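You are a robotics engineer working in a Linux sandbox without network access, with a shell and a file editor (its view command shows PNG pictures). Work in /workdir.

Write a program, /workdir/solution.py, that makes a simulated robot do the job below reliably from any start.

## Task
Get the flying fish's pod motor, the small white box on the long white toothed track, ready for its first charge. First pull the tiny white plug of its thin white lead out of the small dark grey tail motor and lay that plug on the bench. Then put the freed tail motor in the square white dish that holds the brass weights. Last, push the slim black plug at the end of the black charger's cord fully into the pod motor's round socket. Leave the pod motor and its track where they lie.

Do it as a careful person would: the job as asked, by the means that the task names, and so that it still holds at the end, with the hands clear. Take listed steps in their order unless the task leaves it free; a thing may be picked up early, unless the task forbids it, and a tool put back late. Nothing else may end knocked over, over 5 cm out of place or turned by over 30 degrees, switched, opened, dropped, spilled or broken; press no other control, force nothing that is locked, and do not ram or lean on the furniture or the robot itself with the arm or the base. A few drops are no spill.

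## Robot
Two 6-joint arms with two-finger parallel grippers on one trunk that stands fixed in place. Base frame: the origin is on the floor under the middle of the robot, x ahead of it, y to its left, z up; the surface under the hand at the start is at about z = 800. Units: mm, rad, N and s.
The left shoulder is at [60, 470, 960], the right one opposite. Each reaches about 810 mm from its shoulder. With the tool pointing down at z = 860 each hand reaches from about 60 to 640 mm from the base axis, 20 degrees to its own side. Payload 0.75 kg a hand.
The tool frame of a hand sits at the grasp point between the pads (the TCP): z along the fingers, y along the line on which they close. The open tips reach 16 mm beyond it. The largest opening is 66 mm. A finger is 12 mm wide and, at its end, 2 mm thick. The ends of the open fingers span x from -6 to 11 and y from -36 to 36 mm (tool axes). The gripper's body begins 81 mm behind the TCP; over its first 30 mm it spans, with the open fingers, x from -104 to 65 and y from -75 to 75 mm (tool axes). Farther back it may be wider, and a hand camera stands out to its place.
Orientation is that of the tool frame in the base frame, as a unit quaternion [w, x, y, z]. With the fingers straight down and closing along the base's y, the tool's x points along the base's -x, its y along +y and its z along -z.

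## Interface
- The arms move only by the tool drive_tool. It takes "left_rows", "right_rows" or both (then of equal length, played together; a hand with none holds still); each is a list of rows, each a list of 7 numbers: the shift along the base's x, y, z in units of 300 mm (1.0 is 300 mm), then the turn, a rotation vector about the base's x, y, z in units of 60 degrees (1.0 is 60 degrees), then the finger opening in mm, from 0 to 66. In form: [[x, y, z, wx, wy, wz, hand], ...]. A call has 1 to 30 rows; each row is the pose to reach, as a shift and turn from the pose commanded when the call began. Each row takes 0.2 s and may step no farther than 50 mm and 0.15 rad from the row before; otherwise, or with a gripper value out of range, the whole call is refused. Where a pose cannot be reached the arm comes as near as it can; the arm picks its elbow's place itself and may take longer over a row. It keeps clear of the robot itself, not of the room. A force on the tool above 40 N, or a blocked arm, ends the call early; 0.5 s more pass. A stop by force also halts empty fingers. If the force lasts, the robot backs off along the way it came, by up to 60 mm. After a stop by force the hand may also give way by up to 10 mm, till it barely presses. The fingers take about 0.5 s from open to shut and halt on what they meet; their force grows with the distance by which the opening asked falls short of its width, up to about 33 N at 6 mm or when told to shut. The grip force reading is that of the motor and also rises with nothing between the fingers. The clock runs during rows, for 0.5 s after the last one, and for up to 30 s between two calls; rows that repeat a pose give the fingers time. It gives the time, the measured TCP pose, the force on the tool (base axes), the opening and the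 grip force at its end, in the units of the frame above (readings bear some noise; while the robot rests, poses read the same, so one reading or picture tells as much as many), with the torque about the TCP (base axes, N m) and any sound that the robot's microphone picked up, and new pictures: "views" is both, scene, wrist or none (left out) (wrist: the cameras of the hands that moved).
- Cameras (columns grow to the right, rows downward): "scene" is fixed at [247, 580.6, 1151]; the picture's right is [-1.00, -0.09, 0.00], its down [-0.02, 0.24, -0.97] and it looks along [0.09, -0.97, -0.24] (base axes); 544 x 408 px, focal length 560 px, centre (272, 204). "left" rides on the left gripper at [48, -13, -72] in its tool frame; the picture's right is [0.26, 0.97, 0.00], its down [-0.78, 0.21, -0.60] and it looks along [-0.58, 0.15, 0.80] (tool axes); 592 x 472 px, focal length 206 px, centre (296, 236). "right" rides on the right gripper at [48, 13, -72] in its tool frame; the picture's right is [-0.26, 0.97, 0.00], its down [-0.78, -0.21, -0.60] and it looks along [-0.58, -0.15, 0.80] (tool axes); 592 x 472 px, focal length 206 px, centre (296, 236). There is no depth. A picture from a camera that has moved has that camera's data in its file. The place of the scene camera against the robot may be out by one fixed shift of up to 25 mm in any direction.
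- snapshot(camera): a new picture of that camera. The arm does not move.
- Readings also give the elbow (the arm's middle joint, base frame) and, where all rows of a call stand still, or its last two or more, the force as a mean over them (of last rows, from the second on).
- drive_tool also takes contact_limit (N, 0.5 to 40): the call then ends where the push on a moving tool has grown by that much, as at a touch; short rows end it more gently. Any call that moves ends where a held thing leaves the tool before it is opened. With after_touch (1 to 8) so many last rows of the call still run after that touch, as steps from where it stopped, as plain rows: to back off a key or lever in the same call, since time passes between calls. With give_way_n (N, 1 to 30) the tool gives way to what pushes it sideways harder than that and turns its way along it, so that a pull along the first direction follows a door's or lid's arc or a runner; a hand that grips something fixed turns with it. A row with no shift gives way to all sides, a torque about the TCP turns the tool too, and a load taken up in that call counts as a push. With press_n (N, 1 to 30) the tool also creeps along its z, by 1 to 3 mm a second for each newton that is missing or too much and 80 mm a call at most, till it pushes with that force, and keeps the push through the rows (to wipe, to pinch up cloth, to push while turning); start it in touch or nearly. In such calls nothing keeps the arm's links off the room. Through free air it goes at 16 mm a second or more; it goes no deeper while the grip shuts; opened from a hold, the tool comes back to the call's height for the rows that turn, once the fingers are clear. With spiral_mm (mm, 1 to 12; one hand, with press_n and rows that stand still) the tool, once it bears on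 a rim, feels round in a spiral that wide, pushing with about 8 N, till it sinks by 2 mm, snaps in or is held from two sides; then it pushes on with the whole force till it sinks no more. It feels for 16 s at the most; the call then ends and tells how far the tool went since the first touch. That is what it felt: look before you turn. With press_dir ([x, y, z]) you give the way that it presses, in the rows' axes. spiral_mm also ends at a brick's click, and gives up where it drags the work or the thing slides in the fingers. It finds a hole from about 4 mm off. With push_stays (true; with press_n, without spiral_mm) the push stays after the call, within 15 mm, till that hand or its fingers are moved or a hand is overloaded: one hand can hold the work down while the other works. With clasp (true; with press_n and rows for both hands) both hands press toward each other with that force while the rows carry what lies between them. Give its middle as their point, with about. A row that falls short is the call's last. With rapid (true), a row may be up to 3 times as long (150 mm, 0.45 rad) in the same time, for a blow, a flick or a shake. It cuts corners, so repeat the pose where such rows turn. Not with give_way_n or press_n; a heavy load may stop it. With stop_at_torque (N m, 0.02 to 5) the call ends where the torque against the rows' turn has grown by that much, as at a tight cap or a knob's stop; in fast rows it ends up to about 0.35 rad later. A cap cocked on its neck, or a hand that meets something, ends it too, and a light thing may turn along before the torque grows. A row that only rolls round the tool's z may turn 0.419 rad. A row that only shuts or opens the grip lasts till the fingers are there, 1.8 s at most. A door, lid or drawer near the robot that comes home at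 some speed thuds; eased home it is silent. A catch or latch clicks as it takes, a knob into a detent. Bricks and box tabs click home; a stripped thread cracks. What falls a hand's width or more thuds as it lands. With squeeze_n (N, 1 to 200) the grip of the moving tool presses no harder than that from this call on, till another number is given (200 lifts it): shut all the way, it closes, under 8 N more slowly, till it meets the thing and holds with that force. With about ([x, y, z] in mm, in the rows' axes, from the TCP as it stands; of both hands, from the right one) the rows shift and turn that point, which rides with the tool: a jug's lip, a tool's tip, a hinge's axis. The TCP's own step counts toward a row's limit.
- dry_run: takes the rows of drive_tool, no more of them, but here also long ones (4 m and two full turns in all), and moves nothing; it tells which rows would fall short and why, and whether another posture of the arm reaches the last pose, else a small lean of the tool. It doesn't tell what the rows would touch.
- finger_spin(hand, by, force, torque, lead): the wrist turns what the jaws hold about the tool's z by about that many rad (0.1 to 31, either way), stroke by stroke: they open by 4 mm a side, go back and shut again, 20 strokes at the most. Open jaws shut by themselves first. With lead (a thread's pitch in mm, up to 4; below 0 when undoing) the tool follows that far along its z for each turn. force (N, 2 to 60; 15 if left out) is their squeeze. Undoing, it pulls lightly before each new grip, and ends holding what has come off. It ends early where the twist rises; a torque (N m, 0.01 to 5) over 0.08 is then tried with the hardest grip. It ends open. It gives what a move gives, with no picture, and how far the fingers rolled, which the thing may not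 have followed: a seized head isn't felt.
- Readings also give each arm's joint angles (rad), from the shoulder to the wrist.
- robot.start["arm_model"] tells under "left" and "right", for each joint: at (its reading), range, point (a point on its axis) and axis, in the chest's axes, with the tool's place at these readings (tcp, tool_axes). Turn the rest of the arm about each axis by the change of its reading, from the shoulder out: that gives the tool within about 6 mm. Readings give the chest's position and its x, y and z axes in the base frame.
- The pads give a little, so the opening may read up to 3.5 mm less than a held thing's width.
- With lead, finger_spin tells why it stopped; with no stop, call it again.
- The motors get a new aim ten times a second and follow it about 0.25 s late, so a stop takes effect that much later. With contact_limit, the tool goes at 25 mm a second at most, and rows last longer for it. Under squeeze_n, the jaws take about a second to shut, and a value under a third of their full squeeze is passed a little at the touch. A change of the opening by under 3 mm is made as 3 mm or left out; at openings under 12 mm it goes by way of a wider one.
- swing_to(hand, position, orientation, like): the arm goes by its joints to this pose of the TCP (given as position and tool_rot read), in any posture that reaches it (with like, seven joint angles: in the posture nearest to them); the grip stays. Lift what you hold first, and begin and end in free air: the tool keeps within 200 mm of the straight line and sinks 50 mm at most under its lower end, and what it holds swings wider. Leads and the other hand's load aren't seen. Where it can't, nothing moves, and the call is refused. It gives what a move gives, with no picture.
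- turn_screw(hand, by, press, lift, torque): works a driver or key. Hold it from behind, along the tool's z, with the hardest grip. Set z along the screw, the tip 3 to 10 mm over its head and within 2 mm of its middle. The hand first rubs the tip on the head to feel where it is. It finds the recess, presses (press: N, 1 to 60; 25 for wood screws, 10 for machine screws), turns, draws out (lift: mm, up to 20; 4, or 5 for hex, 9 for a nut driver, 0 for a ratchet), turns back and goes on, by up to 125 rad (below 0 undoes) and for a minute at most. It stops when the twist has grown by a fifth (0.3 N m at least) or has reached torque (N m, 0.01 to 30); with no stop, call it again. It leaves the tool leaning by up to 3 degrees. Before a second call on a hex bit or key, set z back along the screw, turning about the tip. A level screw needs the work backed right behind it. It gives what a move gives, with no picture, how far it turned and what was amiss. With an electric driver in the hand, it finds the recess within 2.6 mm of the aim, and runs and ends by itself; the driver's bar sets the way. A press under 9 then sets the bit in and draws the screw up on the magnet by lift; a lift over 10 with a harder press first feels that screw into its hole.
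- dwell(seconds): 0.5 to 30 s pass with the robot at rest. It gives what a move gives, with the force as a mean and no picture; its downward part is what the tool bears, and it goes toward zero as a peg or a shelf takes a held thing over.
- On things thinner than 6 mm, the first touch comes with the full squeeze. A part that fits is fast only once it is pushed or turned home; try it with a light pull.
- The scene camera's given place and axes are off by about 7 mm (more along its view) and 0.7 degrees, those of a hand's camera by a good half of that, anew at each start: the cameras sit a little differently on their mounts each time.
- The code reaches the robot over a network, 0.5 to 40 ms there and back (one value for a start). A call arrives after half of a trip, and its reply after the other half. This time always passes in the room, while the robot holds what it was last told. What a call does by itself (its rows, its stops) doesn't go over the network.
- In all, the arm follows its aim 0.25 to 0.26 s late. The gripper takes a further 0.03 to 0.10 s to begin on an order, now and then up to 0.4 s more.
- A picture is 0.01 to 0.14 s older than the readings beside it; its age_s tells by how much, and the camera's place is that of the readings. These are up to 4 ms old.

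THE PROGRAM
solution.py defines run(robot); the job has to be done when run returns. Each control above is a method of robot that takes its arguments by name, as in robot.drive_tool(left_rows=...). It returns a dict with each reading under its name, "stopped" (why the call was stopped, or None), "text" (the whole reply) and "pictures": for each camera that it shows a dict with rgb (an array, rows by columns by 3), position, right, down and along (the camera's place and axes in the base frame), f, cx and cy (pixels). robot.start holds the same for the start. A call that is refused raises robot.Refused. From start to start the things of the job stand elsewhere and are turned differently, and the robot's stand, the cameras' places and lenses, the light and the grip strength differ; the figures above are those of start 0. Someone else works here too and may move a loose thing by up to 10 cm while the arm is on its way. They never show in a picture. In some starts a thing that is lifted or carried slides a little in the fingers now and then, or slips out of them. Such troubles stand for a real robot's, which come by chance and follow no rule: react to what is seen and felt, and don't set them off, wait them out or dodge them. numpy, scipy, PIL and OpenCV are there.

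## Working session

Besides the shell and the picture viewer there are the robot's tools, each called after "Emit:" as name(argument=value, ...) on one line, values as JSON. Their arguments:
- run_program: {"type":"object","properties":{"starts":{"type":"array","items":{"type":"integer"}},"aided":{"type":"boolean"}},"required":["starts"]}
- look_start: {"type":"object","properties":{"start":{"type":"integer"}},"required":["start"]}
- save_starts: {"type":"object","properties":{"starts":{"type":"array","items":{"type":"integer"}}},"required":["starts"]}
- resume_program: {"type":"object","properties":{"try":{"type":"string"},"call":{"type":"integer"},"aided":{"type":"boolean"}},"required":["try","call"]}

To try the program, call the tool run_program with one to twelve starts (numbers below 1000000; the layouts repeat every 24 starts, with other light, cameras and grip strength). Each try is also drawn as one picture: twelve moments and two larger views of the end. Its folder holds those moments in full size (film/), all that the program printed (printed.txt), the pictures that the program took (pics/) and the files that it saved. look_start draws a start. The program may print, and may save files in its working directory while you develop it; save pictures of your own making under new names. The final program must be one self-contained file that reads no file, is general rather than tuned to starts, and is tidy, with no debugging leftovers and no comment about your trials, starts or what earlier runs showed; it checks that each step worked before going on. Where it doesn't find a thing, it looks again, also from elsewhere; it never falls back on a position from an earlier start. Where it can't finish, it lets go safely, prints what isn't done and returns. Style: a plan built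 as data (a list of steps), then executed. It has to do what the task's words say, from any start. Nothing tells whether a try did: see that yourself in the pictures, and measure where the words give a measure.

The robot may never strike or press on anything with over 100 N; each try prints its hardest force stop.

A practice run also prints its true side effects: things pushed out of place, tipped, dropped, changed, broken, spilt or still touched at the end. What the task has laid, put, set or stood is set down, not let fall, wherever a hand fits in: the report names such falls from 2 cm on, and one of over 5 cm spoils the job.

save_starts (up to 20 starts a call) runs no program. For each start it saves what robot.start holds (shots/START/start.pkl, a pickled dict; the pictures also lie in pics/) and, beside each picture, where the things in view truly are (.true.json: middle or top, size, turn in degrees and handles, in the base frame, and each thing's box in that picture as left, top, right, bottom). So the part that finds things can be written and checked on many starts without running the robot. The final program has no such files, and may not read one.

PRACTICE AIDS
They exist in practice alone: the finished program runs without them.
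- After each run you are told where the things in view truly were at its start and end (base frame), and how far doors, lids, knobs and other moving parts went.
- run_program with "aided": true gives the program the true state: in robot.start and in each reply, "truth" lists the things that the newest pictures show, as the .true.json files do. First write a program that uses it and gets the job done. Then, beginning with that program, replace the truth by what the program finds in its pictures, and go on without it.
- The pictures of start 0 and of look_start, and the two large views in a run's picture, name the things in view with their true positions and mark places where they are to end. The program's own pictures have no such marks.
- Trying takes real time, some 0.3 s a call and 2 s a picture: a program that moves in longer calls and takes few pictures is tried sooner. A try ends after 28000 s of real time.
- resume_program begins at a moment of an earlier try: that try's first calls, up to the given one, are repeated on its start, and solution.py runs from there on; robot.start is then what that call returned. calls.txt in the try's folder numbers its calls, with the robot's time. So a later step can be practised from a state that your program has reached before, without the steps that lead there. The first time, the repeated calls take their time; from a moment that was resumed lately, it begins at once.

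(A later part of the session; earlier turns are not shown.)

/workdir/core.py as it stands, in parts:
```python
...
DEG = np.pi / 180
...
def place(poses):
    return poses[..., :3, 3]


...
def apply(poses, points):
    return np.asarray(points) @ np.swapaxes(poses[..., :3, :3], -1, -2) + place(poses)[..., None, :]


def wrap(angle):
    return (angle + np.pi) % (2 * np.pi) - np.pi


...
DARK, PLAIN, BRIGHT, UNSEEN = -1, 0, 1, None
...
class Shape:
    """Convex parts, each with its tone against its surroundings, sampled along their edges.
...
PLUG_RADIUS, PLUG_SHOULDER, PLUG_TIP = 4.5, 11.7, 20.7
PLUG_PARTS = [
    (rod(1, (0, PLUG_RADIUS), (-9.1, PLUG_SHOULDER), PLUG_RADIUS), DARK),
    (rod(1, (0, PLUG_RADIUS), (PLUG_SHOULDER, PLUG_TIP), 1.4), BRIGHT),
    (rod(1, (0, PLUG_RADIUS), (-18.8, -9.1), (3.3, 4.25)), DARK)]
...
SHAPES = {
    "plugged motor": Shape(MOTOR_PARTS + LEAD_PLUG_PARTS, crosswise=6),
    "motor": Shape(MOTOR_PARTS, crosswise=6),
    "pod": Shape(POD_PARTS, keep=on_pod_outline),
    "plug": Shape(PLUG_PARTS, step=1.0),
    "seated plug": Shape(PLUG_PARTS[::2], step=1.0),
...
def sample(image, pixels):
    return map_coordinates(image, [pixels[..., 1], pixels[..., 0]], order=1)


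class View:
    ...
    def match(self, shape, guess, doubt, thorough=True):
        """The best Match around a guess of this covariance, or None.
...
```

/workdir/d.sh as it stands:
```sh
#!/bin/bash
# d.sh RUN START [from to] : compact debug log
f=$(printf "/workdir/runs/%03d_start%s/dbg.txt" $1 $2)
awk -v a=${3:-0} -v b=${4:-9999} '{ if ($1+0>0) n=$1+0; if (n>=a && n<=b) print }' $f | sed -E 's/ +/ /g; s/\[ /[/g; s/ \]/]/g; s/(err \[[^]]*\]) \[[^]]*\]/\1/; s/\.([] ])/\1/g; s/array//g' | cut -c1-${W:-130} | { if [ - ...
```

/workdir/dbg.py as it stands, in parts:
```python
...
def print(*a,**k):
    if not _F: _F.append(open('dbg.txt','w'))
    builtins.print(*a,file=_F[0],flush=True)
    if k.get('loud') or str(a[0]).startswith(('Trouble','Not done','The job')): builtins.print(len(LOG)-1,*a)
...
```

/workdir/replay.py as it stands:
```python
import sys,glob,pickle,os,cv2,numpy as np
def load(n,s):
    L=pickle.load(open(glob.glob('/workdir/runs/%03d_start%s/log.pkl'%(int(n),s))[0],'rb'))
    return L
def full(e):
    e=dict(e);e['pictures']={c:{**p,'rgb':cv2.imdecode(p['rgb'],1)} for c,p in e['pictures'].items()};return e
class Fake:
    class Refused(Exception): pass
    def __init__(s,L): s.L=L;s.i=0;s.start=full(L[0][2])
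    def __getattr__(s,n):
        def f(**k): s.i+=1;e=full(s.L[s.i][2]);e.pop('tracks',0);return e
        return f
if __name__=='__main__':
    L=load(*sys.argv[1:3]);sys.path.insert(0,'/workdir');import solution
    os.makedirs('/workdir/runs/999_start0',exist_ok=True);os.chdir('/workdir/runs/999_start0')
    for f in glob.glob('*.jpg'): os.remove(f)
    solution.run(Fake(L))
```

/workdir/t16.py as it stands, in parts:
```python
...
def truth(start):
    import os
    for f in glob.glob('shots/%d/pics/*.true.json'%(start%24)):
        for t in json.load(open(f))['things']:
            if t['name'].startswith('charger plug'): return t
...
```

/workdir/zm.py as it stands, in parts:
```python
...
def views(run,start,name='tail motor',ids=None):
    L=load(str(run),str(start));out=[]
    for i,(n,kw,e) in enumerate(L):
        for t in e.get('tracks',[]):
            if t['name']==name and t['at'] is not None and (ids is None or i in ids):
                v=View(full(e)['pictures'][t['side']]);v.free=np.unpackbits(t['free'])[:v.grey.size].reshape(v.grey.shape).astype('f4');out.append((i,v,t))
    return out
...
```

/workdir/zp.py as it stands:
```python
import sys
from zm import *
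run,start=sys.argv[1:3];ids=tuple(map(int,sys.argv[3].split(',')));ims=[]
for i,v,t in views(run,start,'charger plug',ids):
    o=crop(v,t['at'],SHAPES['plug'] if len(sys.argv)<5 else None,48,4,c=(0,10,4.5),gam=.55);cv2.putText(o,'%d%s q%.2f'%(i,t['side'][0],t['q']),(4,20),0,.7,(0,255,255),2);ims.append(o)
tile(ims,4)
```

```bash
cd /workdir; cat > t17.py <<'E'
from t16 import *
O=pickle.load(open('plugcands.pkl','rb'));Ls={};Vs={}
for o in O:
    k=o['run'],o['start']
    if k not in Ls: Ls={k:load(*k)};Vs={}
    if o['i'] not in Vs: Vs[o['i']]=full(Ls[k][o['i']][2])['pictures'][o['side']]
    p=Vs[o['i']];g=p['rgb'].astype('f4').mean(2);f=p['f'];c=np.array([p['cx'],p['cy']])-.5
    def at(P):
        Q=apply(o['at'],P);return sample(g,Q[:,:2]/Q[:,2:]*f+c)
    body=at([(0,y,4.5) for y in np.linspace(-14,9,12)]);bar=at([(x,y,4.5) for y in np.linspace(13.5,19.5,5) for x in (-.7,0,.7)])
    halo=at([(x,y,2) for y in np.linspace(-15,30,19) for x in (-15,-12,12,15)]+[(x,y,2) for x in np.linspace(-9,9,7) for y in (27,30)])
    h=np.median(halo);o['dark']=np.median(body)/h;o['bar']=np.percentile(bar,75)/h;o['clut']=np.mean(np.abs(np.log(halo+1)-np.log(h+1)));o['hb']=h/np.median(g[:160])
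    T=truth(o['start']);o['true']=norm(o['p'][:2]-T['centre'][:2])<28 and abs(wrap(o['yaw']))<.4
    o['near']=norm(o['p'][:2]-T['centre'][:2])<35
pickle.dump(O,open('plugcands2.pkl','wb'))
f=lambda o:print(o['start'],o['i'],'r%d n%d q%.2f s%.2f d%.0f dark%.2f bar%.2f clut%.2f hb%.2f'%(o['rank'],o['nth'],o['q'],o['s'],norm(place(o['at'])),o['dark'],o['bar'],o['clut'],o['hb']),o['p'][:2].round(),round(o['yaw']/DEG))
for o in O:
    if o['true']: f(o)
print()
for o in sorted(O,key=lambda o:-o['q']):
    if not o['true'] and o['q']>.43 and o['s']>.6: f(o)
E
python3 t17.py
```

```text
2 3 r0 n1 q0.72 s1.00 d264 dark0.53 bar1.79 clut0.14 hb1.18 [ 416. -207.] -3
2 5 r0 n1 q0.76 s1.00 d403 dark0.43 bar1.39 clut0.03 hb0.97 [ 418. -238.] -4
2 6 r0 n1 q0.76 s1.00 d306 dark0.77 bar2.69 clut0.03 hb1.09 [ 416. -215.] -3
2 6 r7 n3 q0.61 s1.00 d272 dark0.57 bar2.56 clut0.03 hb1.10 [ 399. -216.] -5
3 6 r0 n1 q0.68 s1.00 d276 dark0.64 bar2.16 clut0.12 hb0.74 [ 371. -263.] 0
4 5 r0 n1 q0.78 s1.00 d375 dark0.50 bar1.37 clut0.09 hb0.90 [ 385. -211.] 1
4 6 r0 n1 q0.81 s1.00 d275 dark0.68 bar2.45 clut0.10 hb1.09 [ 367. -221.] -1
5 6 r0 n1 q0.66 s1.00 d275 dark0.74 bar2.74 clut0.08 hb0.80 [ 363. -256.] -1
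6 6 r0 n1 q0.70 s1.00 d287 dark0.74 bar2.77 clut0.11 hb0.75 [ 369. -252.] -4
7 6 r0 n1 q0.77 s1.00 d286 dark0.71 bar2.86 clut0.13 hb0.74 [ 388. -268.] 0
8 6 r0 n1 q0.73 s1.00 d283 dark0.71 bar3.09 clut0.17 hb0.71 [ 375. -266.] 3
9 6 r0 n1 q0.73 s1.00 d285 dark0.73 bar3.30 clut0.05 hb0.72 [ 381. -257.] 1
10 6 r0 n1 q0.69 s1.00 d282 dark0.72 bar2.35 clut0.17 hb0.73 [ 370. -268.] 1
11 6 r0 n1 q0.80 s1.00 d287 dark0.69 bar2.64 clut0.16 hb0.74 [ 375. -263.] 1
12 6 r0 n1 q0.76 s1.00 d276 dark0.71 bar2.33 clut0.08 hb0.71 [ 366. -234.] -6
13 6 r0 n1 q0.73 s1.00 d289 dark0.74 bar2.85 clut0.07 hb0.78 [ 387. -264.] 2
15 6 r0 n1 q0.78 s1.00 d283 dark0.76 bar2.96 clut0.08 hb0.73 [ 382. -252.] 0
16 5 r0 n1 q0.62 s1.00 d352 dark0.46 bar1.56 clut0.09 hb0.92 [ 355. -189.] -3
16 6 r4 n2 q0.63 s1.00 d275 dark0.63 bar2.83 clut0.12 hb1.05 [ 353. -212.] -2
16 11 r0 n1 q0.72 s1.00 d331 dark0.59 bar1.53 clut0.04 hb0.93 [ 356. -196.] -2
16 11 r3 n2 q0.70 s1.00 d336 dark0.59 bar1.55 clut0.04 hb0.93 [ 357. -199.] -2
17 6 r0 n1 q0.77 s1.00 d281 dark0.66 bar3.07 clut0.16 hb0.79 [ 363. -266.] -5
18 5 r0 n1 q0.68 s1.00 d377 dark0.50 bar1.54 clut0.10 hb0.86 [ 358. -211.] -6
18 6 r0 n1 q0.54 s1.00 d280 dark0.62 bar2.88 clut0.12 hb1.06 [ 373. -197.] 2
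18 11 r3 n2 q0.75 s0.79 d344 dark0.62 bar1.68 clut1.52 hb0.85 [ 364. -210.] -5
19 6 r0 n1 q0.77 s1.00 d286 dark0.68 bar2.65 clut0.14 hb0.79 [ 371. -258.] 0
20 6 r3 n2 q0.63 s1.00 d273 dark0.75 bar3.23 clut0.09 hb1.05 [ 377. -216.] 1
20 12 r5 n4 q0.64 s1.00 d326 dark0.83 bar3.24 clut0.05 hb0.99 [ 377. -221.] 1
21 6 r0 n1 q0.79 s1.00 d284 dark0.60 bar2.60 clut0.21 hb0.83 [ 358. -262.] -1
22 6 r0 n1 q0.78 s1.00 d291 dark0.73 bar2.54 clut0.09 hb0.73 [ 384. -257.] 3
23 6 r0 n1 q0.70 s1.00 d289 dark0.59 bar2.21 clut0.15 hb0.77 [ 371. -261.] 3

14 6 r0 n1 q0.76 s1.00 d300 dark0.73 bar2.34 clut0.13 hb0.75 [ 399. -272.] 8
21 5 r11 n3 q0.71 s0.77 d476 dark0.88 bar1.07 clut0.75 hb1.24 [608. 268.] -24
12 5 r4 n3 q0.70 s0.74 d445 dark0.96 bar1.08 clut0.72 hb1.19 [563. 245.] -24
5 3 r1 n2 q0.65 s1.00 d253 dark1.49 bar2.95 clut0.15 hb0.73 [ 491. -148.] 177
14 6 r2 n3 q0.64 s0.81 d371 dark0.43 bar0.91 clut0.21 hb0.88 [ 505. -127.] 10
14 3 r11 n5 q0.62 s1.00 d281 dark0.60 bar1.44 clut0.49 hb1.09 [ 395. -284.] 5
14 6 r5 n5 q0.62 s0.81 d377 dark0.43 bar0.92 clut0.22 hb0.87 [ 508. -126.] 10
19 6 r4 n2 q0.61 s0.75 d352 dark0.50 bar0.58 clut0.52 hb0.78 [ 493. -145.] 6
20 11 r16 n4 q0.61 s0.81 d375 dark1.54 bar1.76 clut0.47 hb0.89 [487. 170.] -73
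9 5 r18 n5 q0.60 s1.00 d360 dark0.79 bar0.84 clut0.37 hb1.87 [453. 127.] -103
5 3 r0 n1 q0.60 s1.00 d255 dark1.47 bar2.90 clut0.18 hb0.72 [ 492. -148.] 180
21 6 r7 n4 q0.60 s0.69 d341 dark0.49 bar0.34 clut0.51 hb0.83 [ 473. -154.] 8
3 5 r32 n5 q0.59 s1.00 d373 dark1.40 bar2.85 clut0.48 hb0.96 [501. 143.] 83
20 11 r3 n2 q0.58 s0.79 d365 dark1.64 bar1.88 clut0.50 hb0.84 [482. 166.] -73
4 6 r4 n3 q0.58 s0.78 d355 dark0.49 bar1.14 clut0.35 hb0.79 [ 488. -110.] -168
12 6 r1 n2 q0.58 s1.00 d364 dark0.50 bar0.70 clut0.23 hb0.85 [ 507. -107.] -7
14 5 r6 n3 q0.57 s1.00 d321 dark0.54 bar0.57 clut0.04 hb2.40 [479.  10.] -100
4 6 r2 n2 q0.57 s1.00 d358 dark0.45 bar0.97 clut0.22 hb0.90 [486. -93.] 0
11 3 r0 n1 q0.57 s1.00 d272 dark0.61 bar3.86 clut0.27 hb0.67 [ 497. -132.] 179
2 6 r10 n4 q0.56 s1.00 d354 dark1.89 bar1.80 clut0.33 hb1.12 [410. -46.] -2
9 5 r0 n1 q0.56 s1.00 d333 dark0.76 bar0.82 clut0.41 hb1.96 [439. 120.] -104
4 5 r5 n2 q0.56 s0.98 d353 dark0.49 bar0.63 clut0.14 hb1.01 [511. 185.] -86
17 5 r33 n5 q0.55 s1.00 d334 dark0.95 bar1.13 clut0.19 hb2.04 [497.  24.] -91
7 5 r7 n3 q0.55 s0.90 d435 dark0.79 bar2.06 clut0.65 hb1.23 [539. 261.] -40
15 5 r5 n3 q0.55 s1.00 d335 dark1.37 bar2.32 clut0.30 hb1.05 [451. 121.] 69
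18 6 r8 n5 q0.55 s0.77 d375 dark0.51 bar1.05 clut0.28 hb0.80 [499. -70.] -168
2 6 r11 n5 q0.55 s1.00 d340 dark1.67 bar1.81 clut0.29 hb1.14 [407. -68.] -4
14 5 r12 n4 q0.55 s1.00 d341 dark0.56 bar0.83 clut0.04 hb2.37 [493.   8.] 83
6 5 r0 n1 q0.54 s1.00 d400 dark0.36 bar0.74 clut0.18 hb0.91 [ 495. -167.] 174
3 6 r5 n3 q0.54 s0.79 d346 dark0.63 bar0.86 clut0.19 hb0.84 [ 491. -133.] -8
7 6 r4 n3 q0.54 s1.00 d364 dark0.61 bar0.55 clut0.25 hb0.98 [446. -33.] -138
11 3 r4 n2 q0.54 s1.00 d341 dark0.52 bar0.62 clut0.37 hb0.97 [538.  23.] -90
12 5 r0 n1 q0.54 s1.00 d327 dark0.54 bar0.76 clut0.05 hb2.48 [478.  47.] -79
20 12 r8 n5 q0.54 s1.00 d445 dark0.58 bar0.87 clut0.32 hb0.92 [491. -91.] 1
2 3 r4 n3 q0.54 s1.00 d300 dark0.46 bar0.48 clut0.29 hb0.89 [540. -89.] -176
18 8 r0 n1 q0.54 s0.77 d280 dark1.01 bar1.04 clut0.68 hb0.88 [463. 181.] -89
7 5 r0 n1 q0.53 s1.00 d314 dark0.55 bar0.71 clut0.06 hb2.29 [459.  42.] -96
14 5 r4 n2 q0.53 s1.00 d350 dark0.56 bar0.76 clut0.04 hb2.37 [499.   7.] 85
17 3 r0 n1 q0.53 s1.00 d293 dark0.89 bar0.89 clut0.44 hb1.04 [530. -30.] 104
2 3 r7 n4 q0.53 s1.00 d316 dark0.44 bar0.45 clut0.28 hb0.95 [548. -85.] -178
20 8 r4 n3 q0.53 s0.94 d268 dark0.77 bar0.72 clut0.43 hb1.05 [467. 163.] -74
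6 3 r0 n1 q0.53 s1.00 d280 dark0.84 bar3.50 clut0.23 hb0.73 [ 500. -122.] 177
20 6 r0 n1 q0.53 s1.00 d374 dark0.54 bar1.02 clut0.30 hb0.99 [499. -81.] 0
7 3 r3 n2 q0.53 s1.00 d266 dark0.65 bar3.66 clut0.30 hb0.68 [ 505. -140.] 179
19 3 r6 n4 q0.53 s1.00 d234 dark0.79 bar4.99 clut0.29 hb0.64 [ 484. -129.] 179
14 5 r16 n5 q0.53 s0.91 d377 dark0.42 bar1.52 clut0.15 hb0.89 [ 489. -137.] -164
22 3 r11 n5 q0.53 s1.00 d298 dark0.67 bar0.69 clut0.38 hb1.09 [474. -55.] 97
20 3 r1 n2 q0.53 s1.00 d279 dark1.33 bar2.67 clut0.16 hb0.93 [ 504. -105.] 178
18 5 r11 n4 q0.53 s0.66 d381 dark0.70 bar1.98 clut0.20 hb0.74 [ 492. -116.] -14
7 3 r0 n1 q0.53 s1.00 d271 dark0.64 bar3.54 clut0.30 hb0.69 [ 507. -139.] 178
22 3 r9 n4 q0.53 s1.00 d276 dark0.68 bar1.59 clut0.26 hb0.59 [ 505. -127.] -176
16 6 r0 n1 q0.52 s1.00 d360 dark0.50 bar0.93 clut0.22 hb0.97 [474. -86.] -1
3 5 r3 n2 q0.52 s1.00 d405 dark0.59 bar0.98 clut0.21 hb0.77 [ 504. -148.] -1
8 5 r14 n5 q0.52 s1.00 d338 dark0.90 bar1.30 clut0.28 hb1.98 [498.  70.] -82
19 5 r0 n1 q0.52 s1.00 d394 dark0.38 bar0.68 clut0.20 hb0.88 [ 483. -156.] 180
17 3 r6 n4 q0.52 s1.00 d322 dark0.89 bar0.89 clut0.44 hb1.04 [545. -18.] 106
20 11 r23 n5 q0.52 s0.73 d356 dark1.60 bar1.27 clut0.62 hb0.86 [479. 160.] -80
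19 3 r0 n1 q0.52 s1.00 d264 dark0.75 bar4.91 clut0.30 hb0.64 [ 495. -128.] 174
13 5 r21 n5 q0.52 s1.00 d367 dark0.42 bar1.04 clut0.16 hb0.91 [ 467. -130.] -167
21 3 r0 n1 q0.52 s1.00 d272 dark0.62 bar4.36 clut0.29 hb0.64 [ 486. -130.] 178
18 11 r0 n1 q0.52 s1.00 d348 dark0.58 bar1.48 clut0.26 hb0.88 [ 494. -107.] -6
11 5 r2 n3 q0.52 s0.76 d388 dark0.39 bar0.80 clut0.18 hb0.93 [ 483. -158.] -173
21 2 r8 n3 q0.52 s1.00 d348 dark0.49 bar0.70 clut0.11 hb1.10 [593. 173.] -84
11 5 r0 n1 q0.52 s1.00 d370 dark0.83 bar1.02 clut0.18 hb2.07 [546.  70.] -74
15 3 r0 n1 q0.51 s1.00 d269 dark0.71 bar3.85 clut0.26 hb0.66 [ 509. -126.] 170
20 8 r1 n2 q0.51 s1.00 d285 dark1.25 bar3.15 clut0.38 hb0.62 [516. 178.] -75
11 3 r16 n4 q0.51 s1.00 d270 dark0.72 bar1.69 clut0.28 hb0.57 [ 500. -132.] -179
5 6 r5 n5 q0.51 s0.86 d331 dark0.58 bar1.86 clut0.28 hb0.95 [ 480. -149.] -164
20 9 r0 n1 q0.51 s1.00 d358 dark0.25 bar1.09 clut0.18 hb1.07 [504. -80.] 4
3 2 r0 n1 q0.51 s1.00 d264 dark1.06 bar2.80 clut0.42 hb0.79 [478. 132.] 83
15 2 r0 n1 q0.51 s1.00 d343 dark0.92 bar1.86 clut0.16 hb1.27 [526. 206.] -74
5 5 r0 n1 q0.51 s1.00 d407 dark0.58 bar2.64 clut0.17 hb0.76 [ 502. -173.] 0
8 5 r5 n3 q0.51 s1.00 d359 dark0.48 bar1.06 clut0.09 hb2.38 [489.  47.] -88
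22 6 r13 n4 q0.51 s0.69 d367 dark0.53 bar0.58 clut0.43 hb0.85 [ 508. -147.] 19
20 5 r2 n3 q0.51 s1.00 d403 dark0.72 bar1.03 clut0.51 hb1.90 [532. 179.] -79
8 3 r0 n1 q0.51 s1.00 d248 dark0.86 bar4.57 clut0.25 hb0.61 [ 490. -136.] 179
5 3 r8 n5 q0.51 s1.00 d361 dark0.65 bar0.67 clut0.29 hb1.02 [574.  41.] -89
20 5 r6 n4 q0.50 s1.00 d318 dark0.61 bar1.05 clut0.10 hb2.35 [465. 108.] -71
4 5 r6 n3 q0.50 s1.00 d346 dark0.57 bar0.94 clut0.11 hb2.19 [484. 130.] -61
18 6 r1 n2 q0.50 s1.00 d383 dark0.77 bar0.57 clut0.34 hb0.89 [500. -56.] 180
4 2 r0 n1 q0.50 s1.00 d340 dark0.85 bar1.56 clut0.13 hb0.64 [ 512. -132.] -179
16 5 r5 n3 q0.50 s0.96 d354 dark0.70 bar1.28 clut0.24 hb0.72 [470. -85.] -6
6 2 r14 n5 q0.50 s1.00 d274 dark0.69 bar0.77 clut0.47 hb1.21 [491. 132.] -98
18 2 r0 n1 q0.50 s1.00 d362 dark0.76 bar1.54 clut0.19 hb1.43 [545. 256.] -73
17 2 r0 n1 q0.50 s1.00 d370 dark0.86 bar0.92 clut0.20 hb1.51 [562. 241.] -31
21 2 r7 n2 q0.50 s1.00 d318 dark1.01 bar0.96 clut0.55 hb0.88 [517. 149.] 94
18 5 r1 n2 q0.50 s1.00 d343 dark0.77 bar0.86 clut0.35 hb1.69 [451. 170.] -86
19 5 r12 n2 q0.50 s1.00 d410 dark0.47 bar0.93 clut0.12 hb0.85 [ 492. -165.] -161
2 2 r11 n5 q0.50 s1.00 d388 dark0.44 bar0.63 clut0.11 hb1.08 [638. 194.] -86
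20 6 r4 n3 q0.50 s1.00 d371 dark0.50 bar1.48 clut0.39 hb0.89 [503. -98.] -160
15 3 r16 n5 q0.50 s1.00 d264 dark0.72 bar1.47 clut0.30 hb0.62 [ 505. -125.] -172
20 5 r1 n2 q0.50 s1.00 d408 dark0.74 bar1.14 clut0.51 hb1.85 [536. 181.] -82
7 2 r0 n1 q0.50 s1.00 d354 dark0.92 bar1.69 clut0.16 hb1.39 [533. 254.] -31
8 5 r0 n1 q0.50 s1.00 d352 dark0.49 bar1.07 clut0.05 hb2.36 [484.  47.] -84
17 3 r1 n2 q0.50 s1.00 d274 dark0.67 bar4.30 clut0.30 hb0.71 [ 494. -134.] 175
20 12 r1 n2 q0.50 s0.90 d337 dark0.84 bar1.00 clut0.34 hb0.96 [337. -93.] -173
15 2 r12 n5 q0.49 s1.00 d336 dark0.91 bar1.85 clut0.15 hb1.29 [523. 203.] -76
14 5 r0 n1 q0.49 s1.00 d388 dark0.64 bar1.69 clut0.23 hb0.76 [ 495. -144.] -6
18 5 r16 n5 q0.49 s1.00 d389 dark1.16 bar2.12 clut0.37 hb1.13 [522. 171.] -90
16 3 r4 n3 q0.49 s1.00 d267 dark1.28 bar2.57 clut0.14 hb0.82 [ 485. -102.] 175
7 6 r2 n2 q0.49 s1.00 d363 dark0.70 bar1.02 clut0.14 hb1.03 [ 512. -116.] -26
2 3 r2 n2 q0.49 s1.00 d297 dark0.54 bar1.26 clut0.22 hb1.05 [554. -90.] -164
9 3 r3 n3 q0.49 s1.00 d265 dark1.53 bar3.12 clut0.23 hb0.57 [ 504. -149.] -178
12 5 r2 n2 q0.49 s1.00 d344 dark0.55 bar0.69 clut0.06 hb2.48 [488.  47.] -82
6 2 r0 n1 q0.49 s1.00 d267 dark1.11 bar2.28 clut0.35 hb0.76 [486. 131.] 84
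13 6 r1 n2 q0.49 s1.00 d373 dark0.51 bar0.67 clut0.24 hb0.86 [ 510. -127.] -5
14 2 r0 n1 q0.49 s1.00 d366 dark0.90 bar0.99 clut0.19 hb1.45 [543. 251.] -30
4 2 r1 n2 q0.49 s1.00 d332 dark0.85 bar1.66 clut0.12 hb0.65 [ 509. -128.] 179
17 3 r12 n5 q0.49 s1.00 d271 dark0.67 bar4.29 clut0.29 hb0.72 [ 493. -134.] 176
3 2 r1 n2 q0.49 s1.00 d369 dark0.79 bar1.97 clut0.15 hb1.34 [562. 252.] -57
13 5 r0 n1 q0.49 s1.00 d381 dark0.70 bar1.62 clut0.20 hb0.77 [ 475. -141.] -7
14 3 r5 n3 q0.49 s1.00 d272 dark0.93 bar1.07 clut0.31 hb0.99 [456. -54.] -138
22 3 r0 n1 q0.49 s1.00 d279 dark0.61 bar3.65 clut0.23 hb0.67 [ 503. -127.] -179
20 8 r0 n1 q0.49 s1.00 d280 dark1.24 bar3.04 clut0.38 hb0.61 [515. 177.] -75
20 12 r0 n1 q0.49 s1.00 d420 dark0.92 bar2.27 clut0.36 hb1.11 [367. -57.] 6
12 6 r2 n3 q0.49 s1.00 d360 dark0.36 bar2.34 clut0.34 hb0.93 [ 508. -130.] -170
19 5 r31 n5 q0.49 s1.00 d374 dark0.44 bar1.00 clut0.17 hb0.87 [ 472. -147.] -165
11 5 r5 n4 q0.49 s1.00 d373 dark0.85 bar0.97 clut0.14 hb2.10 [549.  71.] -70
20 5 r13 n5 q0.49 s1.00 d390 dark0.70 bar0.78 clut0.39 hb2.10 [494. 173.] -75
20 2 r2 n3 q0.49 s1.00 d328 dark0.78 bar1.28 clut0.14 hb0.87 [ 493. -121.] 1
18 8 r3 n3 q0.48 s1.00 d352 dark1.00 bar1.83 clut0.21 hb1.39 [600. 293.] -22
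14 3 r2 n2 q0.48 s1.00 d267 dark0.61 bar1.00 clut0.22 hb0.84 [ 506. -144.] 15
16 6 r8 n3 q0.48 s1.00 d351 dark0.58 bar0.58 clut0.36 hb0.92 [470. -96.] 175
5 6 r1 n2 q0.48 s0.85 d327 dark0.80 bar1.14 clut0.45 hb1.08 [349. -34.] -99
18 9 r0 n1 q0.48 s1.00 d376 dark0.27 bar0.96 clut0.16 hb1.15 [508. -47.] 3
7 6 r10 n5 q0.48 s1.00 d375 dark0.70 bar1.01 clut0.16 hb1.01 [ 520. -113.] -29
10 2 r0 n1 q0.48 s1.00 d359 dark0.90 bar1.17 clut0.18 hb1.28 [559. 238.] -31
2 5 r6 n2 q0.48 s1.00 d391 dark0.47 bar1.04 clut0.04 hb2.64 [540. 110.] -76
17 5 r21 n3 q0.48 s1.00 d392 dark0.44 bar0.92 clut0.17 hb0.92 [ 471. -159.] -177
8 2 r1 n2 q0.48 s1.00 d346 dark0.94 bar2.04 clut0.16 hb1.26 [521. 202.] -73
16 3 r8 n5 q0.48 s1.00 d273 dark1.37 bar2.57 clut0.15 hb0.82 [ 487. -101.] 175
23 5 r0 n1 q0.48 s0.98 d417 dark0.41 bar0.87 clut0.13 hb0.86 [ 536. -168.] -173
16 12 r21 n5 q0.48 s1.00 d365 dark1.58 bar2.33 clut0.13 hb1.05 [ 342. -122.] 176
21 2 r0 n1 q0.48 s1.00 d272 dark1.04 bar2.76 clut0.30 hb0.70 [470. 137.] 97
16 2 r0 n1 q0.48 s1.00 d325 dark0.81 bar1.43 clut0.13 hb0.71 [ 484. -121.] 176
15 5 r1 n2 q0.48 s1.00 d311 dark0.90 bar1.15 clut0.29 hb2.05 [466.  57.] -90
15 6 r2 n3 q0.48 s1.00 d362 dark0.40 bar0.75 clut0.22 hb0.85 [ 509. -117.] -9
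16 3 r1 n2 q0.48 s1.00 d271 dark1.35 bar2.60 clut0.15 hb0.82 [ 487. -101.] 174
4 3 r1 n2 q0.48 s1.00 d270 dark1.06 bar1.11 clut0.20 hb0.90 [484. -87.] 0
9 3 r0 n1 q0.48 s1.00 d272 dark0.73 bar3.94 clut0.29 hb0.72 [ 504. -127.] 180
18 3 r0 n1 q0.47 s1.00 d354 dark0.73 bar4.02 clut0.42 hb0.54 [ 517. -382.] -58
14 2 r4 n3 q0.47 s1.00 d346 dark0.74 bar1.12 clut0.25 hb0.66 [ 506. -137.] 176
23 2 r0 n1 q0.47 s1.00 d369 dark0.94 bar0.83 clut0.21 hb1.36 [566. 255.] -64
11 3 r6 n3 q0.47 s1.00 d408 dark0.81 bar4.62 clut0.49 hb0.54 [ 515. -455.] -51
11 2 r0 n1 q0.47 s1.00 d347 dark0.98 bar1.26 clut0.14 hb1.39 [539. 234.] -33
20 5 r0 n1 q0.47 s1.00 d364 dark0.76 bar0.79 clut0.41 hb1.93 [478. 164.] -72
7 5 r12 n4 q0.47 s1.00 d358 dark0.56 bar0.55 clut0.19 hb0.97 [515. 162.] 93
3 2 r14 n4 q0.47 s1.00 d300 dark0.86 bar0.81 clut0.51 hb1.19 [513. 136.] 85
14 3 r0 n1 q0.47 s1.00 d271 dark0.77 bar3.74 clut0.19 hb0.70 [ 508. -141.] 179
10 6 r7 n3 q0.47 s0.87 d347 dark0.47 bar0.88 clut0.26 hb1.04 [ 490. -171.] -179
17 2 r3 n4 q0.47 s1.00 d259 dark0.94 bar1.15 clut0.29 hb2.15 [512.  32.] -101
18 11 r6 n3 q0.47 s0.92 d375 dark0.71 bar1.08 clut0.46 hb1.81 [502. 170.] -90
10 3 r3 n3 q0.47 s1.00 d264 dark1.45 bar2.89 clut0.17 hb0.61 [ 495. -159.] 178
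3 2 r13 n3 q0.47 s0.95 d380 dark0.94 bar1.85 clut0.27 hb1.33 [589. 249.] 9
18 6 r3 n3 q0.47 s1.00 d358 dark0.78 bar2.13 clut1.17 hb1.03 [363.  14.] 1
10 5 r17 n5 q0.47 s1.00 d319 dark0.65 bar1.01 clut0.05 hb2.12 [481.  25.] -96
21 5 r0 n1 q0.47 s1.00 d339 dark0.43 bar1.06 clut0.11 hb2.35 [499.  89.] -80
11 2 r7 n2 q0.46 s1.00 d363 dark0.95 bar0.95 clut0.17 hb1.40 [545. 243.] -24
23 6 r2 n2 q0.46 s0.73 d315 dark0.73 bar1.31 clut0.53 hb1.13 [333. -51.] -90
8 5 r3 n2 q0.46 s0.77 d406 dark0.48 bar1.04 clut0.51 hb1.04 [514. 202.] 69
16 5 r13 n5 q0.46 s1.00 d344 dark0.61 bar0.81 clut0.09 hb2.32 [473. 113.] -86
9 2 r0 n1 q0.46 s1.00 d238 dark0.88 bar2.04 clut0.33 hb0.93 [436. 102.] 76
11 6 r22 n5 q0.46 s0.95 d413 dark0.54 bar0.87 clut0.35 hb0.75 [ 492. -459.] -156
18 2 r3 n2 q0.46 s1.00 d295 dark1.05 bar1.02 clut0.26 hb1.09 [448. 180.] 90
8 2 r12 n4 q0.46 s1.00 d350 dark0.92 bar2.15 clut0.17 hb1.33 [538. 237.] -36
22 5 r21 n5 q0.46 s1.00 d309 dark0.88 bar1.04 clut0.22 hb1.99 [464. -10.] -109
3 3 r6 n5 q0.46 s1.00 d255 dark1.53 bar2.96 clut0.18 hb0.63 [ 496. -153.] -179
22 2 r0 n1 q0.46 s1.00 d348 dark0.91 bar0.93 clut0.18 hb1.38 [552. 225.] -30
18 2 r5 n3 q0.46 s1.00 d326 dark0.81 bar1.24 clut0.13 hb0.81 [ 488. -121.] -1
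8 5 r8 n4 q0.46 s1.00 d390 dark0.49 bar0.99 clut0.35 hb1.11 [503. 191.] -18
19 2 r23 n5 q0.46 s1.00 d348 dark0.96 bar1.83 clut0.12 hb1.26 [529. 199.] -78
20 11 r0 n1 q0.46 s1.00 d343 dark0.47 bar2.27 clut0.17 hb0.94 [ 489. -105.] -168
13 2 r21 n4 q0.46 s1.00 d367 dark0.97 bar1.83 clut0.22 hb1.38 [560. 235.] 9
15 3 r12 n4 q0.46 s1.00 d390 dark0.45 bar3.71 clut0.44 hb0.56 [ 511. -434.] -63
13 3 r0 n1 q0.46 s1.00 d288 dark1.48 bar2.71 clut0.21 hb0.61 [ 514. -158.] 178
11 5 r1 n2 q0.46 s1.00 d380 dark0.44 bar1.00 clut0.30 hb1.14 [499. 184.] -19
11 2 r8 n3 q0.46 s1.00 d340 dark0.96 bar0.96 clut0.16 hb1.39 [535. 231.] -26
11 2 r11 n4 q0.46 s1.00 d353 dark0.74 bar0.74 clut0.26 hb0.60 [ 502. -151.] 178
4 3 r5 n4 q0.46 s1.00 d276 dark1.01 bar1.21 clut0.20 hb0.97 [486. -85.] -3
5 5 r16 n4 q0.46 s1.00 d425 dark0.55 bar1.10 clut0.16 hb0.86 [ 512. -182.] -161
20 11 r4 n3 q0.45 s1.00 d374 dark0.61 bar1.02 clut0.05 hb2.36 [530. 110.] -64
15 6 r5 n4 q0.45 s0.98 d366 dark0.39 bar1.87 clut0.27 hb0.86 [ 516. -138.] -159
18 3 r3 n2 q0.45 s1.00 d350 dark0.76 bar4.25 clut0.38 hb0.52 [ 516. -379.] -54
10 5 r0 n1 q0.45 s1.00 d340 dark0.61 bar1.02 clut0.05 hb2.11 [495.  24.] -99
7 2 r15 n5 q0.45 s1.00 d346 dark0.95 bar1.00 clut0.16 hb1.39 [529. 250.] -26
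16 12 r10 n4 q0.45 s1.00 d415 dark1.30 bar1.52 clut0.30 hb0.94 [343. -36.] 1
9 5 r8 n4 q0.45 s1.00 d324 dark0.62 bar0.95 clut0.13 hb2.19 [460.  83.] -80
13 2 r0 n1 q0.45 s1.00 d298 dark0.57 bar1.18 clut0.30 hb1.55 [493. -38.] 141
18 11 r9 n4 q0.45 s1.00 d352 dark0.65 bar0.72 clut0.26 hb1.99 [446. 173.] -84
18 8 r2 n2 q0.45 s1.00 d336 dark0.87 bar1.97 clut0.10 hb1.25 [536. 266.] -87
21 5 r3 n2 q0.45 s1.00 d356 dark0.44 bar1.06 clut0.15 hb2.33 [510.  93.] -74
8 3 r3 n3 q0.45 s1.00 d326 dark0.68 bar0.69 clut0.40 hb1.05 [521.  -2.] -77
23 5 r7 n2 q0.45 s1.00 d361 dark0.55 bar1.09 clut0.07 hb2.17 [534.  31.] -95
16 2 r5 n3 q0.45 s1.00 d388 dark0.81 bar0.92 clut0.19 hb1.50 [537. 301.] -23
18 12 r5 n4 q0.45 s0.75 d423 dark1.29 bar0.00 clut2.12 hb0.81 [345.  -4.] 3
6 2 r5 n2 q0.45 s1.00 d331 dark0.99 bar1.95 clut0.19 hb1.21 [553. 196.] -97
3 2 r18 n5 q0.44 s1.00 d357 dark0.99 bar1.04 clut0.12 hb1.35 [550. 252.] -8
2 3 r10 n5 q0.44 s1.00 d409 dark0.46 bar0.86 clut0.10 hb2.62 [573. 113.] -30
20 2 r1 n2 q0.44 s1.00 d321 dark1.34 bar2.38 clut0.42 hb0.91 [526. 182.] -79
6 3 r3 n2 q0.44 s1.00 d406 dark0.81 bar0.85 clut0.06 hb0.93 [ 498. -478.] 123
19 3 r2 n2 q0.44 s1.00 d392 dark0.87 bar5.99 clut0.49 hb0.47 [ 510. -442.] -51
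6 2 r10 n3 q0.44 s1.00 d313 dark0.55 bar0.97 clut0.10 hb1.22 [531. 195.] -15
12 6 r10 n4 q0.44 s1.00 d335 dark0.93 bar1.91 clut0.22 hb1.06 [381. -24.] -7
13 5 r13 n4 q0.44 s1.00 d322 dark0.66 bar0.99 clut0.11 hb2.25 [458.  27.] -92
2 2 r0 n1 q0.44 s1.00 d354 dark0.48 bar0.71 clut0.14 hb0.79 [ 547. -122.] -167
20 3 r9 n5 q0.44 s1.00 d377 dark0.73 bar2.30 clut0.44 hb0.63 [ 520. -411.] -66
20 2 r0 n1 q0.44 s1.00 d350 dark0.62 bar1.61 clut0.22 hb1.43 [526. 253.] -71
20 6 r5 n4 q0.44 s1.00 d331 dark0.78 bar2.09 clut0.17 hb1.07 [367. -25.] -2
20 9 r11 n2 q0.44 s1.00 d331 dark0.61 bar1.37 clut0.33 hb0.94 [ 482. -100.] -6
19 5 r28 n4 q0.44 s1.00 d323 dark0.50 bar1.04 clut0.09 hb2.40 [457.  29.] -102
16 3 r0 n1 q0.44 s1.00 d355 dark0.72 bar2.88 clut0.40 hb0.66 [ 486. -387.] -58
9 5 r2 n3 q0.44 s1.00 d348 dark0.57 bar0.61 clut0.23 hb0.82 [454. 155.] -89
19 6 r11 n5 q0.44 s1.00 d294 dark0.91 bar0.63 clut0.21 hb0.70 [ 329. -339.] -68
15 6 r1 n2 q0.44 s1.00 d369 dark0.36 bar0.96 clut0.22 hb0.86 [ 513. -115.] -1
23 2 r11 n5 q0.44 s1.00 d320 dark0.49 bar2.12 clut0.20 hb1.23 [526. 200.] -57
16 5 r2 n2 q0.44 s1.00 d281 dark0.68 bar0.73 clut0.27 hb1.35 [356.  -9.] -180
5 2 r0 n1 q0.44 s1.00 d353 dark0.89 bar1.80 clut0.20 hb1.38 [556. 231.] -64
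4 3 r2 n3 q0.44 s1.00 d359 dark0.72 bar2.56 clut0.44 hb0.66 [ 499. -403.] -58
15 3 r4 n2 q0.44 s1.00 d416 dark0.82 bar0.75 clut0.08 hb0.87 [ 524. -489.] 129
16 9 r1 n2 q0.44 s1.00 d371 dark0.35 bar0.95 clut0.12 hb1.10 [502. -59.] -4
15 5 r0 n1 q0.44 s0.66 d399 dark1.19 bar0.49 clut0.61 hb0.57 [509. 205.] 40
18 9 r10 n4 q0.44 s1.00 d312 dark0.41 bar0.91 clut0.11 hb0.61 [ 497. -373.] 124
4 5 r12 n5 q0.44 s1.00 d436 dark0.53 bar0.81 clut0.11 hb1.00 [573. 219.] -92
6 5 r4 n3 q0.44 s1.00 d379 dark0.44 bar1.08 clut0.05 hb2.42 [530.  74.] -86
7 5 r17 n5 q0.44 s1.00 d309 dark0.80 bar1.00 clut0.08 hb2.22 [456.  44.] -78
13 5 r8 n2 q0.43 s1.00 d398 dark0.75 bar1.75 clut0.52 hb1.28 [508. 205.] -41
13 3 r3 n3 q0.43 s1.00 d272 dark1.69 bar2.46 clut0.20 hb0.60 [ 507. -156.] -177
8 6 r11 n3 q0.43 s1.00 d309 dark0.91 bar2.14 clut0.24 hb1.10 [357. -72.] 2
9 5 r1 n2 q0.43 s1.00 d302 dark0.82 bar0.85 clut0.36 hb1.10 [353. -83.] -172
20 3 r2 n3 q0.43 s1.00 d281 dark0.64 bar1.63 clut0.27 hb0.96 [505. -91.] -161
18 3 r7 n3 q0.43 s1.00 d289 dark0.73 bar1.74 clut0.21 hb0.99 [493. -71.] 0
13 5 r9 n3 q0.43 s1.00 d302 dark0.87 bar0.93 clut0.35 hb1.04 [356. -74.] -177
10 3 r4 n4 q0.43 s1.00 d234 dark0.96 bar3.42 clut0.22 hb0.63 [ 483. -138.] 179
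6 5 r21 n5 q0.43 s1.00 d401 dark0.56 bar0.89 clut0.07 hb2.16 [569.  88.] -73
23 5 r24 n4 q0.43 s1.00 d420 dark0.80 bar1.96 clut0.20 hb1.24 [566. 206.] -96
7 6 r9 n4 q0.43 s0.95 d327 dark0.63 bar0.78 clut0.29 hb1.12 [368. -52.] -100
21 3 r2 n3 q0.43 s1.00 d385 dark0.71 bar3.86 clut0.53 hb0.60 [ 495. -438.] -50/workdir/t17.py:12: RuntimeWarning: divide by zero encountered in scalar divide
  h=np.median(halo);o['dark']=np.median(body)/h;o['bar']=np.percentile(bar,75)/h;o['clut']=np.mean(np.abs(np.log(halo+1)-np.log(h+1)));o['hb']=h/np.median(g[:160])
/workdir/t17.py:12: RuntimeWarning: invalid value encountered in scalar divide
  h=np.median(halo);o['dark']=np.median(body)/h;o['bar']=np.percentile(bar,75)/h;o['clut']=np.mean(np.abs(np.log(halo+1)-np.log(h+1)));o['hb']=h/np.median(g[:160])
```

```bash
cd /workdir; for s in 14 15 16 17 19 21 23; do echo "S$s"; Q=1 W=90 ./d.sh 24 $s | sed -n '/== enter_socket/,$p' | grep -E 'REL|==|snap|Trouble' | awk '/REL/{gsub(/ REL /,"");sub(/\] \[.*/,"]");printf "%s ",$0;next}{printf "<%s> ",($1=="=="?$2:$0)}' | cut -c1-700; echo; done; Q=1 W=110 ./d.sh 24 21 | sed -n '/== enter_socket/,$p' | head -24
```

```text
S14
<enter_socket> [-0.9 -5.1 -0.5] [-0.6 -2.1 -1.9] [0.1 -3.1 -1.4] [-0.8 -3.3 -0.7] [0.9 -2.2 0.9] [-0.5 -2.8 -1.4] [0.1 -2.7 -0.2] [-0.2 1.9 -0.5] <push_home> <push> < ! 213 None ['heard: snap']> <check_connection> <clear_hands> 

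S15
<enter_socket> [-0.5 -4.7 0.3] [0.4 -3.9 -1.2] [0.6 -2.3 -0.1] [0.2 2.3 -0.2] <push_home> <push> < ! 217 None ['heard: snap']> <check_connection> <clear_hands> 

S16
<enter_socket> [-1.1 -7 -1.4] [0.6 -3.4 0.4] [-0.4 3.7 1] <push_home> <push> < ! 211 None ['heard: snap']> <check_connection> <clear_hands> 

S17
<enter_socket> [-0.6 -5.5 1.4] [0.5 -2.8 0] [2.5 -0.4 -1.9] <enter_socket> [0.7 -5.6 1.6] [0.4 -3.5 0.6] [1.5 -0.3 0.2] <push_home> <push> [-8.8 10.3 -1.6] <push> [0.9 8.4 -0.2] <push> [-0.3 10.5 0.2] <check_connection> <Trouble on the way to push the charger's plug into the pod motor's socket: the charger plu> <clear_hands> <survey> <connect> <Trouble on the way to push the charger's plug into the pod motor's socket: the right hand > <clear_hands> <survey> <connect> <Trouble on the way to push the charger's plug into the pod motor's socket: a move was stop> <clear_hands> <survey> <connect> [0.1 -13 -0.8] <enter_socket> [0.6 -6.2 0.2] [0.3 -3.1 1.8] [-0.2 -2.2 1.8] [-0.9 -3.2 -0] [-0.1 3.2 1

S19
<enter_socket> [0.6 -5.4 0.1] [-0.5 -3 0.2] [-0.2 1.4 -0.7] <push_home> <push> < ! 193 None ['heard: snap']> <check_connection> <clear_hands> 

S21
<enter_socket> [0.5 -4.1 2] [-0.2 -2.6 -0.6] [4.6 10 -3.9] <enter_socket> <Trouble on the way to push the charger's plug into the pod motor's socket: the charger plu> <clear_hands> <put_back> <survey> <connect> [-0.4 -12.7 2.6] <enter_socket> [-0.8 -5.2 0.5] [-1.5 -3.2 -0.2] [0.1 -2.8 -0.3] [0 2.2 -0.4] <push_home> <push> < ! 284 None ['heard: snap']> <check_connection> <clear_hands> 

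S23
<enter_socket> [0.1 -5.5 -0.6] [0.5 -3.5 -1.2] [0 -3.5 0.2] [2 -0.4 0.5] <enter_socket> [0 -6.5 0.4] [-0.1 -2.5 -0.3] [2.1 -0.4 0.6] <enter_socket> [1 -6.5 2.2] [0.3 -3.3 -1] [-0.3 -3.3 -1] [0 -3.2 -0.5] [-0.2 3.1 0.1] <push_home> <push> < ! 241 None ['heard: snap']> <check_connection> <clear_hands> 

== enter_socket t 328.0
193 look r | pod d139 q0.78 s0.68 e1.3/0.3 m0 | char d106 q0.46 s0.58 e0.1/0.5 m0
194 look l | pod d118 q0.90 s0.83 e0.3/0.0 m0 | char d118 q0.48 s0.56 e0.4/2.1 m1
 REL [0.5 -4.1 2] [2.8 -0.1 0.1]
197 look r | pod d135 q0.64 s0.63 e0.4/0.2 m0 | char d106 q0.44 s0.56 e0.2/0.2 m0
198 look l | pod d118 q0.91 s0.83 e0.3/0.0 m0 | char d119 q0.43 s0.54 e0.5/0.2 m0
 REL [-0.2 -2.6 -0.6] [-0.2 0.3 0.1]
200 look r | pod d133 q0.70 s0.58 e0.7/0.3 m1 | char d106 q0.37 s0.57 e0.2/0.6 m0 X
201 look r | char d106 q0.48 s0.70 e9.4/2.0 m5 | pod d133 q0.61 s0.63 e0.2/0.1 m0
202 look l | pod d119 q0.90 s0.80 e0.7/0.2 m1 | char d113 q0.15 s0.77 e0.8/2.4 m0 X
 REL [4.6 10 -3.9] [-1.4 0.2 1.4]
 -> False
== enter_socket t 343.8
205 look r | pod d143 q0.76 s0.61 e0.6/0.1 m0 | char d108 q0.34 s0.70 e1.3/2.4 m1 X
206 look r | char d108 q0.34 s0.68 e1.3/1.3 m0 X | pod d143 q0.77 s0.60 e0.0/0.1 m0
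Trouble on the way to push the charger's plug into the pod motor's socket: the charger plug is not where it wa
== clear_hands t 349.4
== put_back t 349.4
215 fingers r 21 -> 21.4 0.1 [371.5 -267.6 806.6] F [4 -0 0]
220 fingers l 43 -> 42.9 0.0 [352.2 -15.5 822.8] F [-6 9 2]
== survey t 384.2
226 look l | dish d258 q0.90 s1.00 e8.4/1.2 m1 | tail d247 q0.62 s1.00 e1.0/0.6 m0
 search charger plug ('q0.54 s1.00 m0', ([554.8, 239.7, 799.9]), -30)
227 look r
```

```bash
cd /workdir; cat > t18.py <<'E'
from zm import *
from multiprocessing import Pool
P=PLUG_PARTS
S={'B':SHAPES['plug'],'P':Shape([P[0],(P[1][0],PLAIN),P[2]],step=1.),'PP':Shape([(p,PLAIN) for p,t in P],step=1.),'body':SHAPES['seated plug']}
def job(rs):
    out=[]
    for i,v,t in views(*rs,'charger plug'):
        if not t['held']: continue
        r={}
        for k,s in S.items():
            m=v.match(s,t['guess'],t['doubt'])
            tip=lambda at:apply(at,[(0,PLUG_TIP,4.5)])[0]
            r[k]=(m.quality,*((tip(m.at)-tip(t['guess']))@t['guess'][:3,:3])) if m else (0,0,0,0)
        out.append((rs,i,t['side'],r))
    return out
if __name__=='__main__':
    R=[(23,s) for s in range(8,14,2)]+[(24,s) for s in (14,16,17,21,23)]
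    with Pool(2) as p: O=sum(p.map(job,R),[])
    pickle.dump(O,open('t18.pkl','wb'));np.set_printoptions(precision=2,suppress=True)
    for side in ('right','left'):
        for k in S:
            A=np.array([o[3][k] for o in O if o[2]==side]);print(side,k,len(A),'q pct',np.percentile(A[:,0],[2,10,50,90]),'med',np.median(A[:,1:],0),'p80',np.percentile(abs(A[:,1:]),80,axis=0))
E
OMP_NUM_THREADS=1 OPENBLAS_NUM_THREADS=1 timeout 550 python3 t18.py; python3 zp.py 24 21 193,194,197,198,200,202,278,279 x
```

```text
right B 97 q pct [0.37 0.47 0.64 0.71] med [-0.11  0.08 -0.  ] p80 [0.27 0.25 0.34]
right P 97 q pct [0.44 0.55 0.66 0.73] med [-0.08  0.08  0.07] p80 [0.29 0.26 0.37]
right PP 97 q pct [0.51 0.61 0.7  0.76] med [-0.11  0.1  -0.01] p80 [0.29 0.29 0.47]
right body 97 q pct [0.46 0.58 0.72 0.9 ] med [-0.01  0.06 -0.02] p80 [0.2  0.24 0.3 ]
left B 74 q pct [0.16 0.38 0.54 0.61] med [ 0.24 -0.24 -0.09] p80 [0.38 0.48 0.8 ]
left P 74 q pct [0.2  0.41 0.6  0.68] med [ 0.27 -0.24 -0.1 ] p80 [0.51 0.53 0.63]
left PP 74 q pct [0.36 0.5  0.63 0.71] med [ 0.32 -0.26 -0.08] p80 [0.5  0.53 0.57]
left body 74 q pct [0.24 0.48 0.67 0.76] med [ 0.14 -0.24 -0.1 ] p80 [0.34 0.5  0.72]
```

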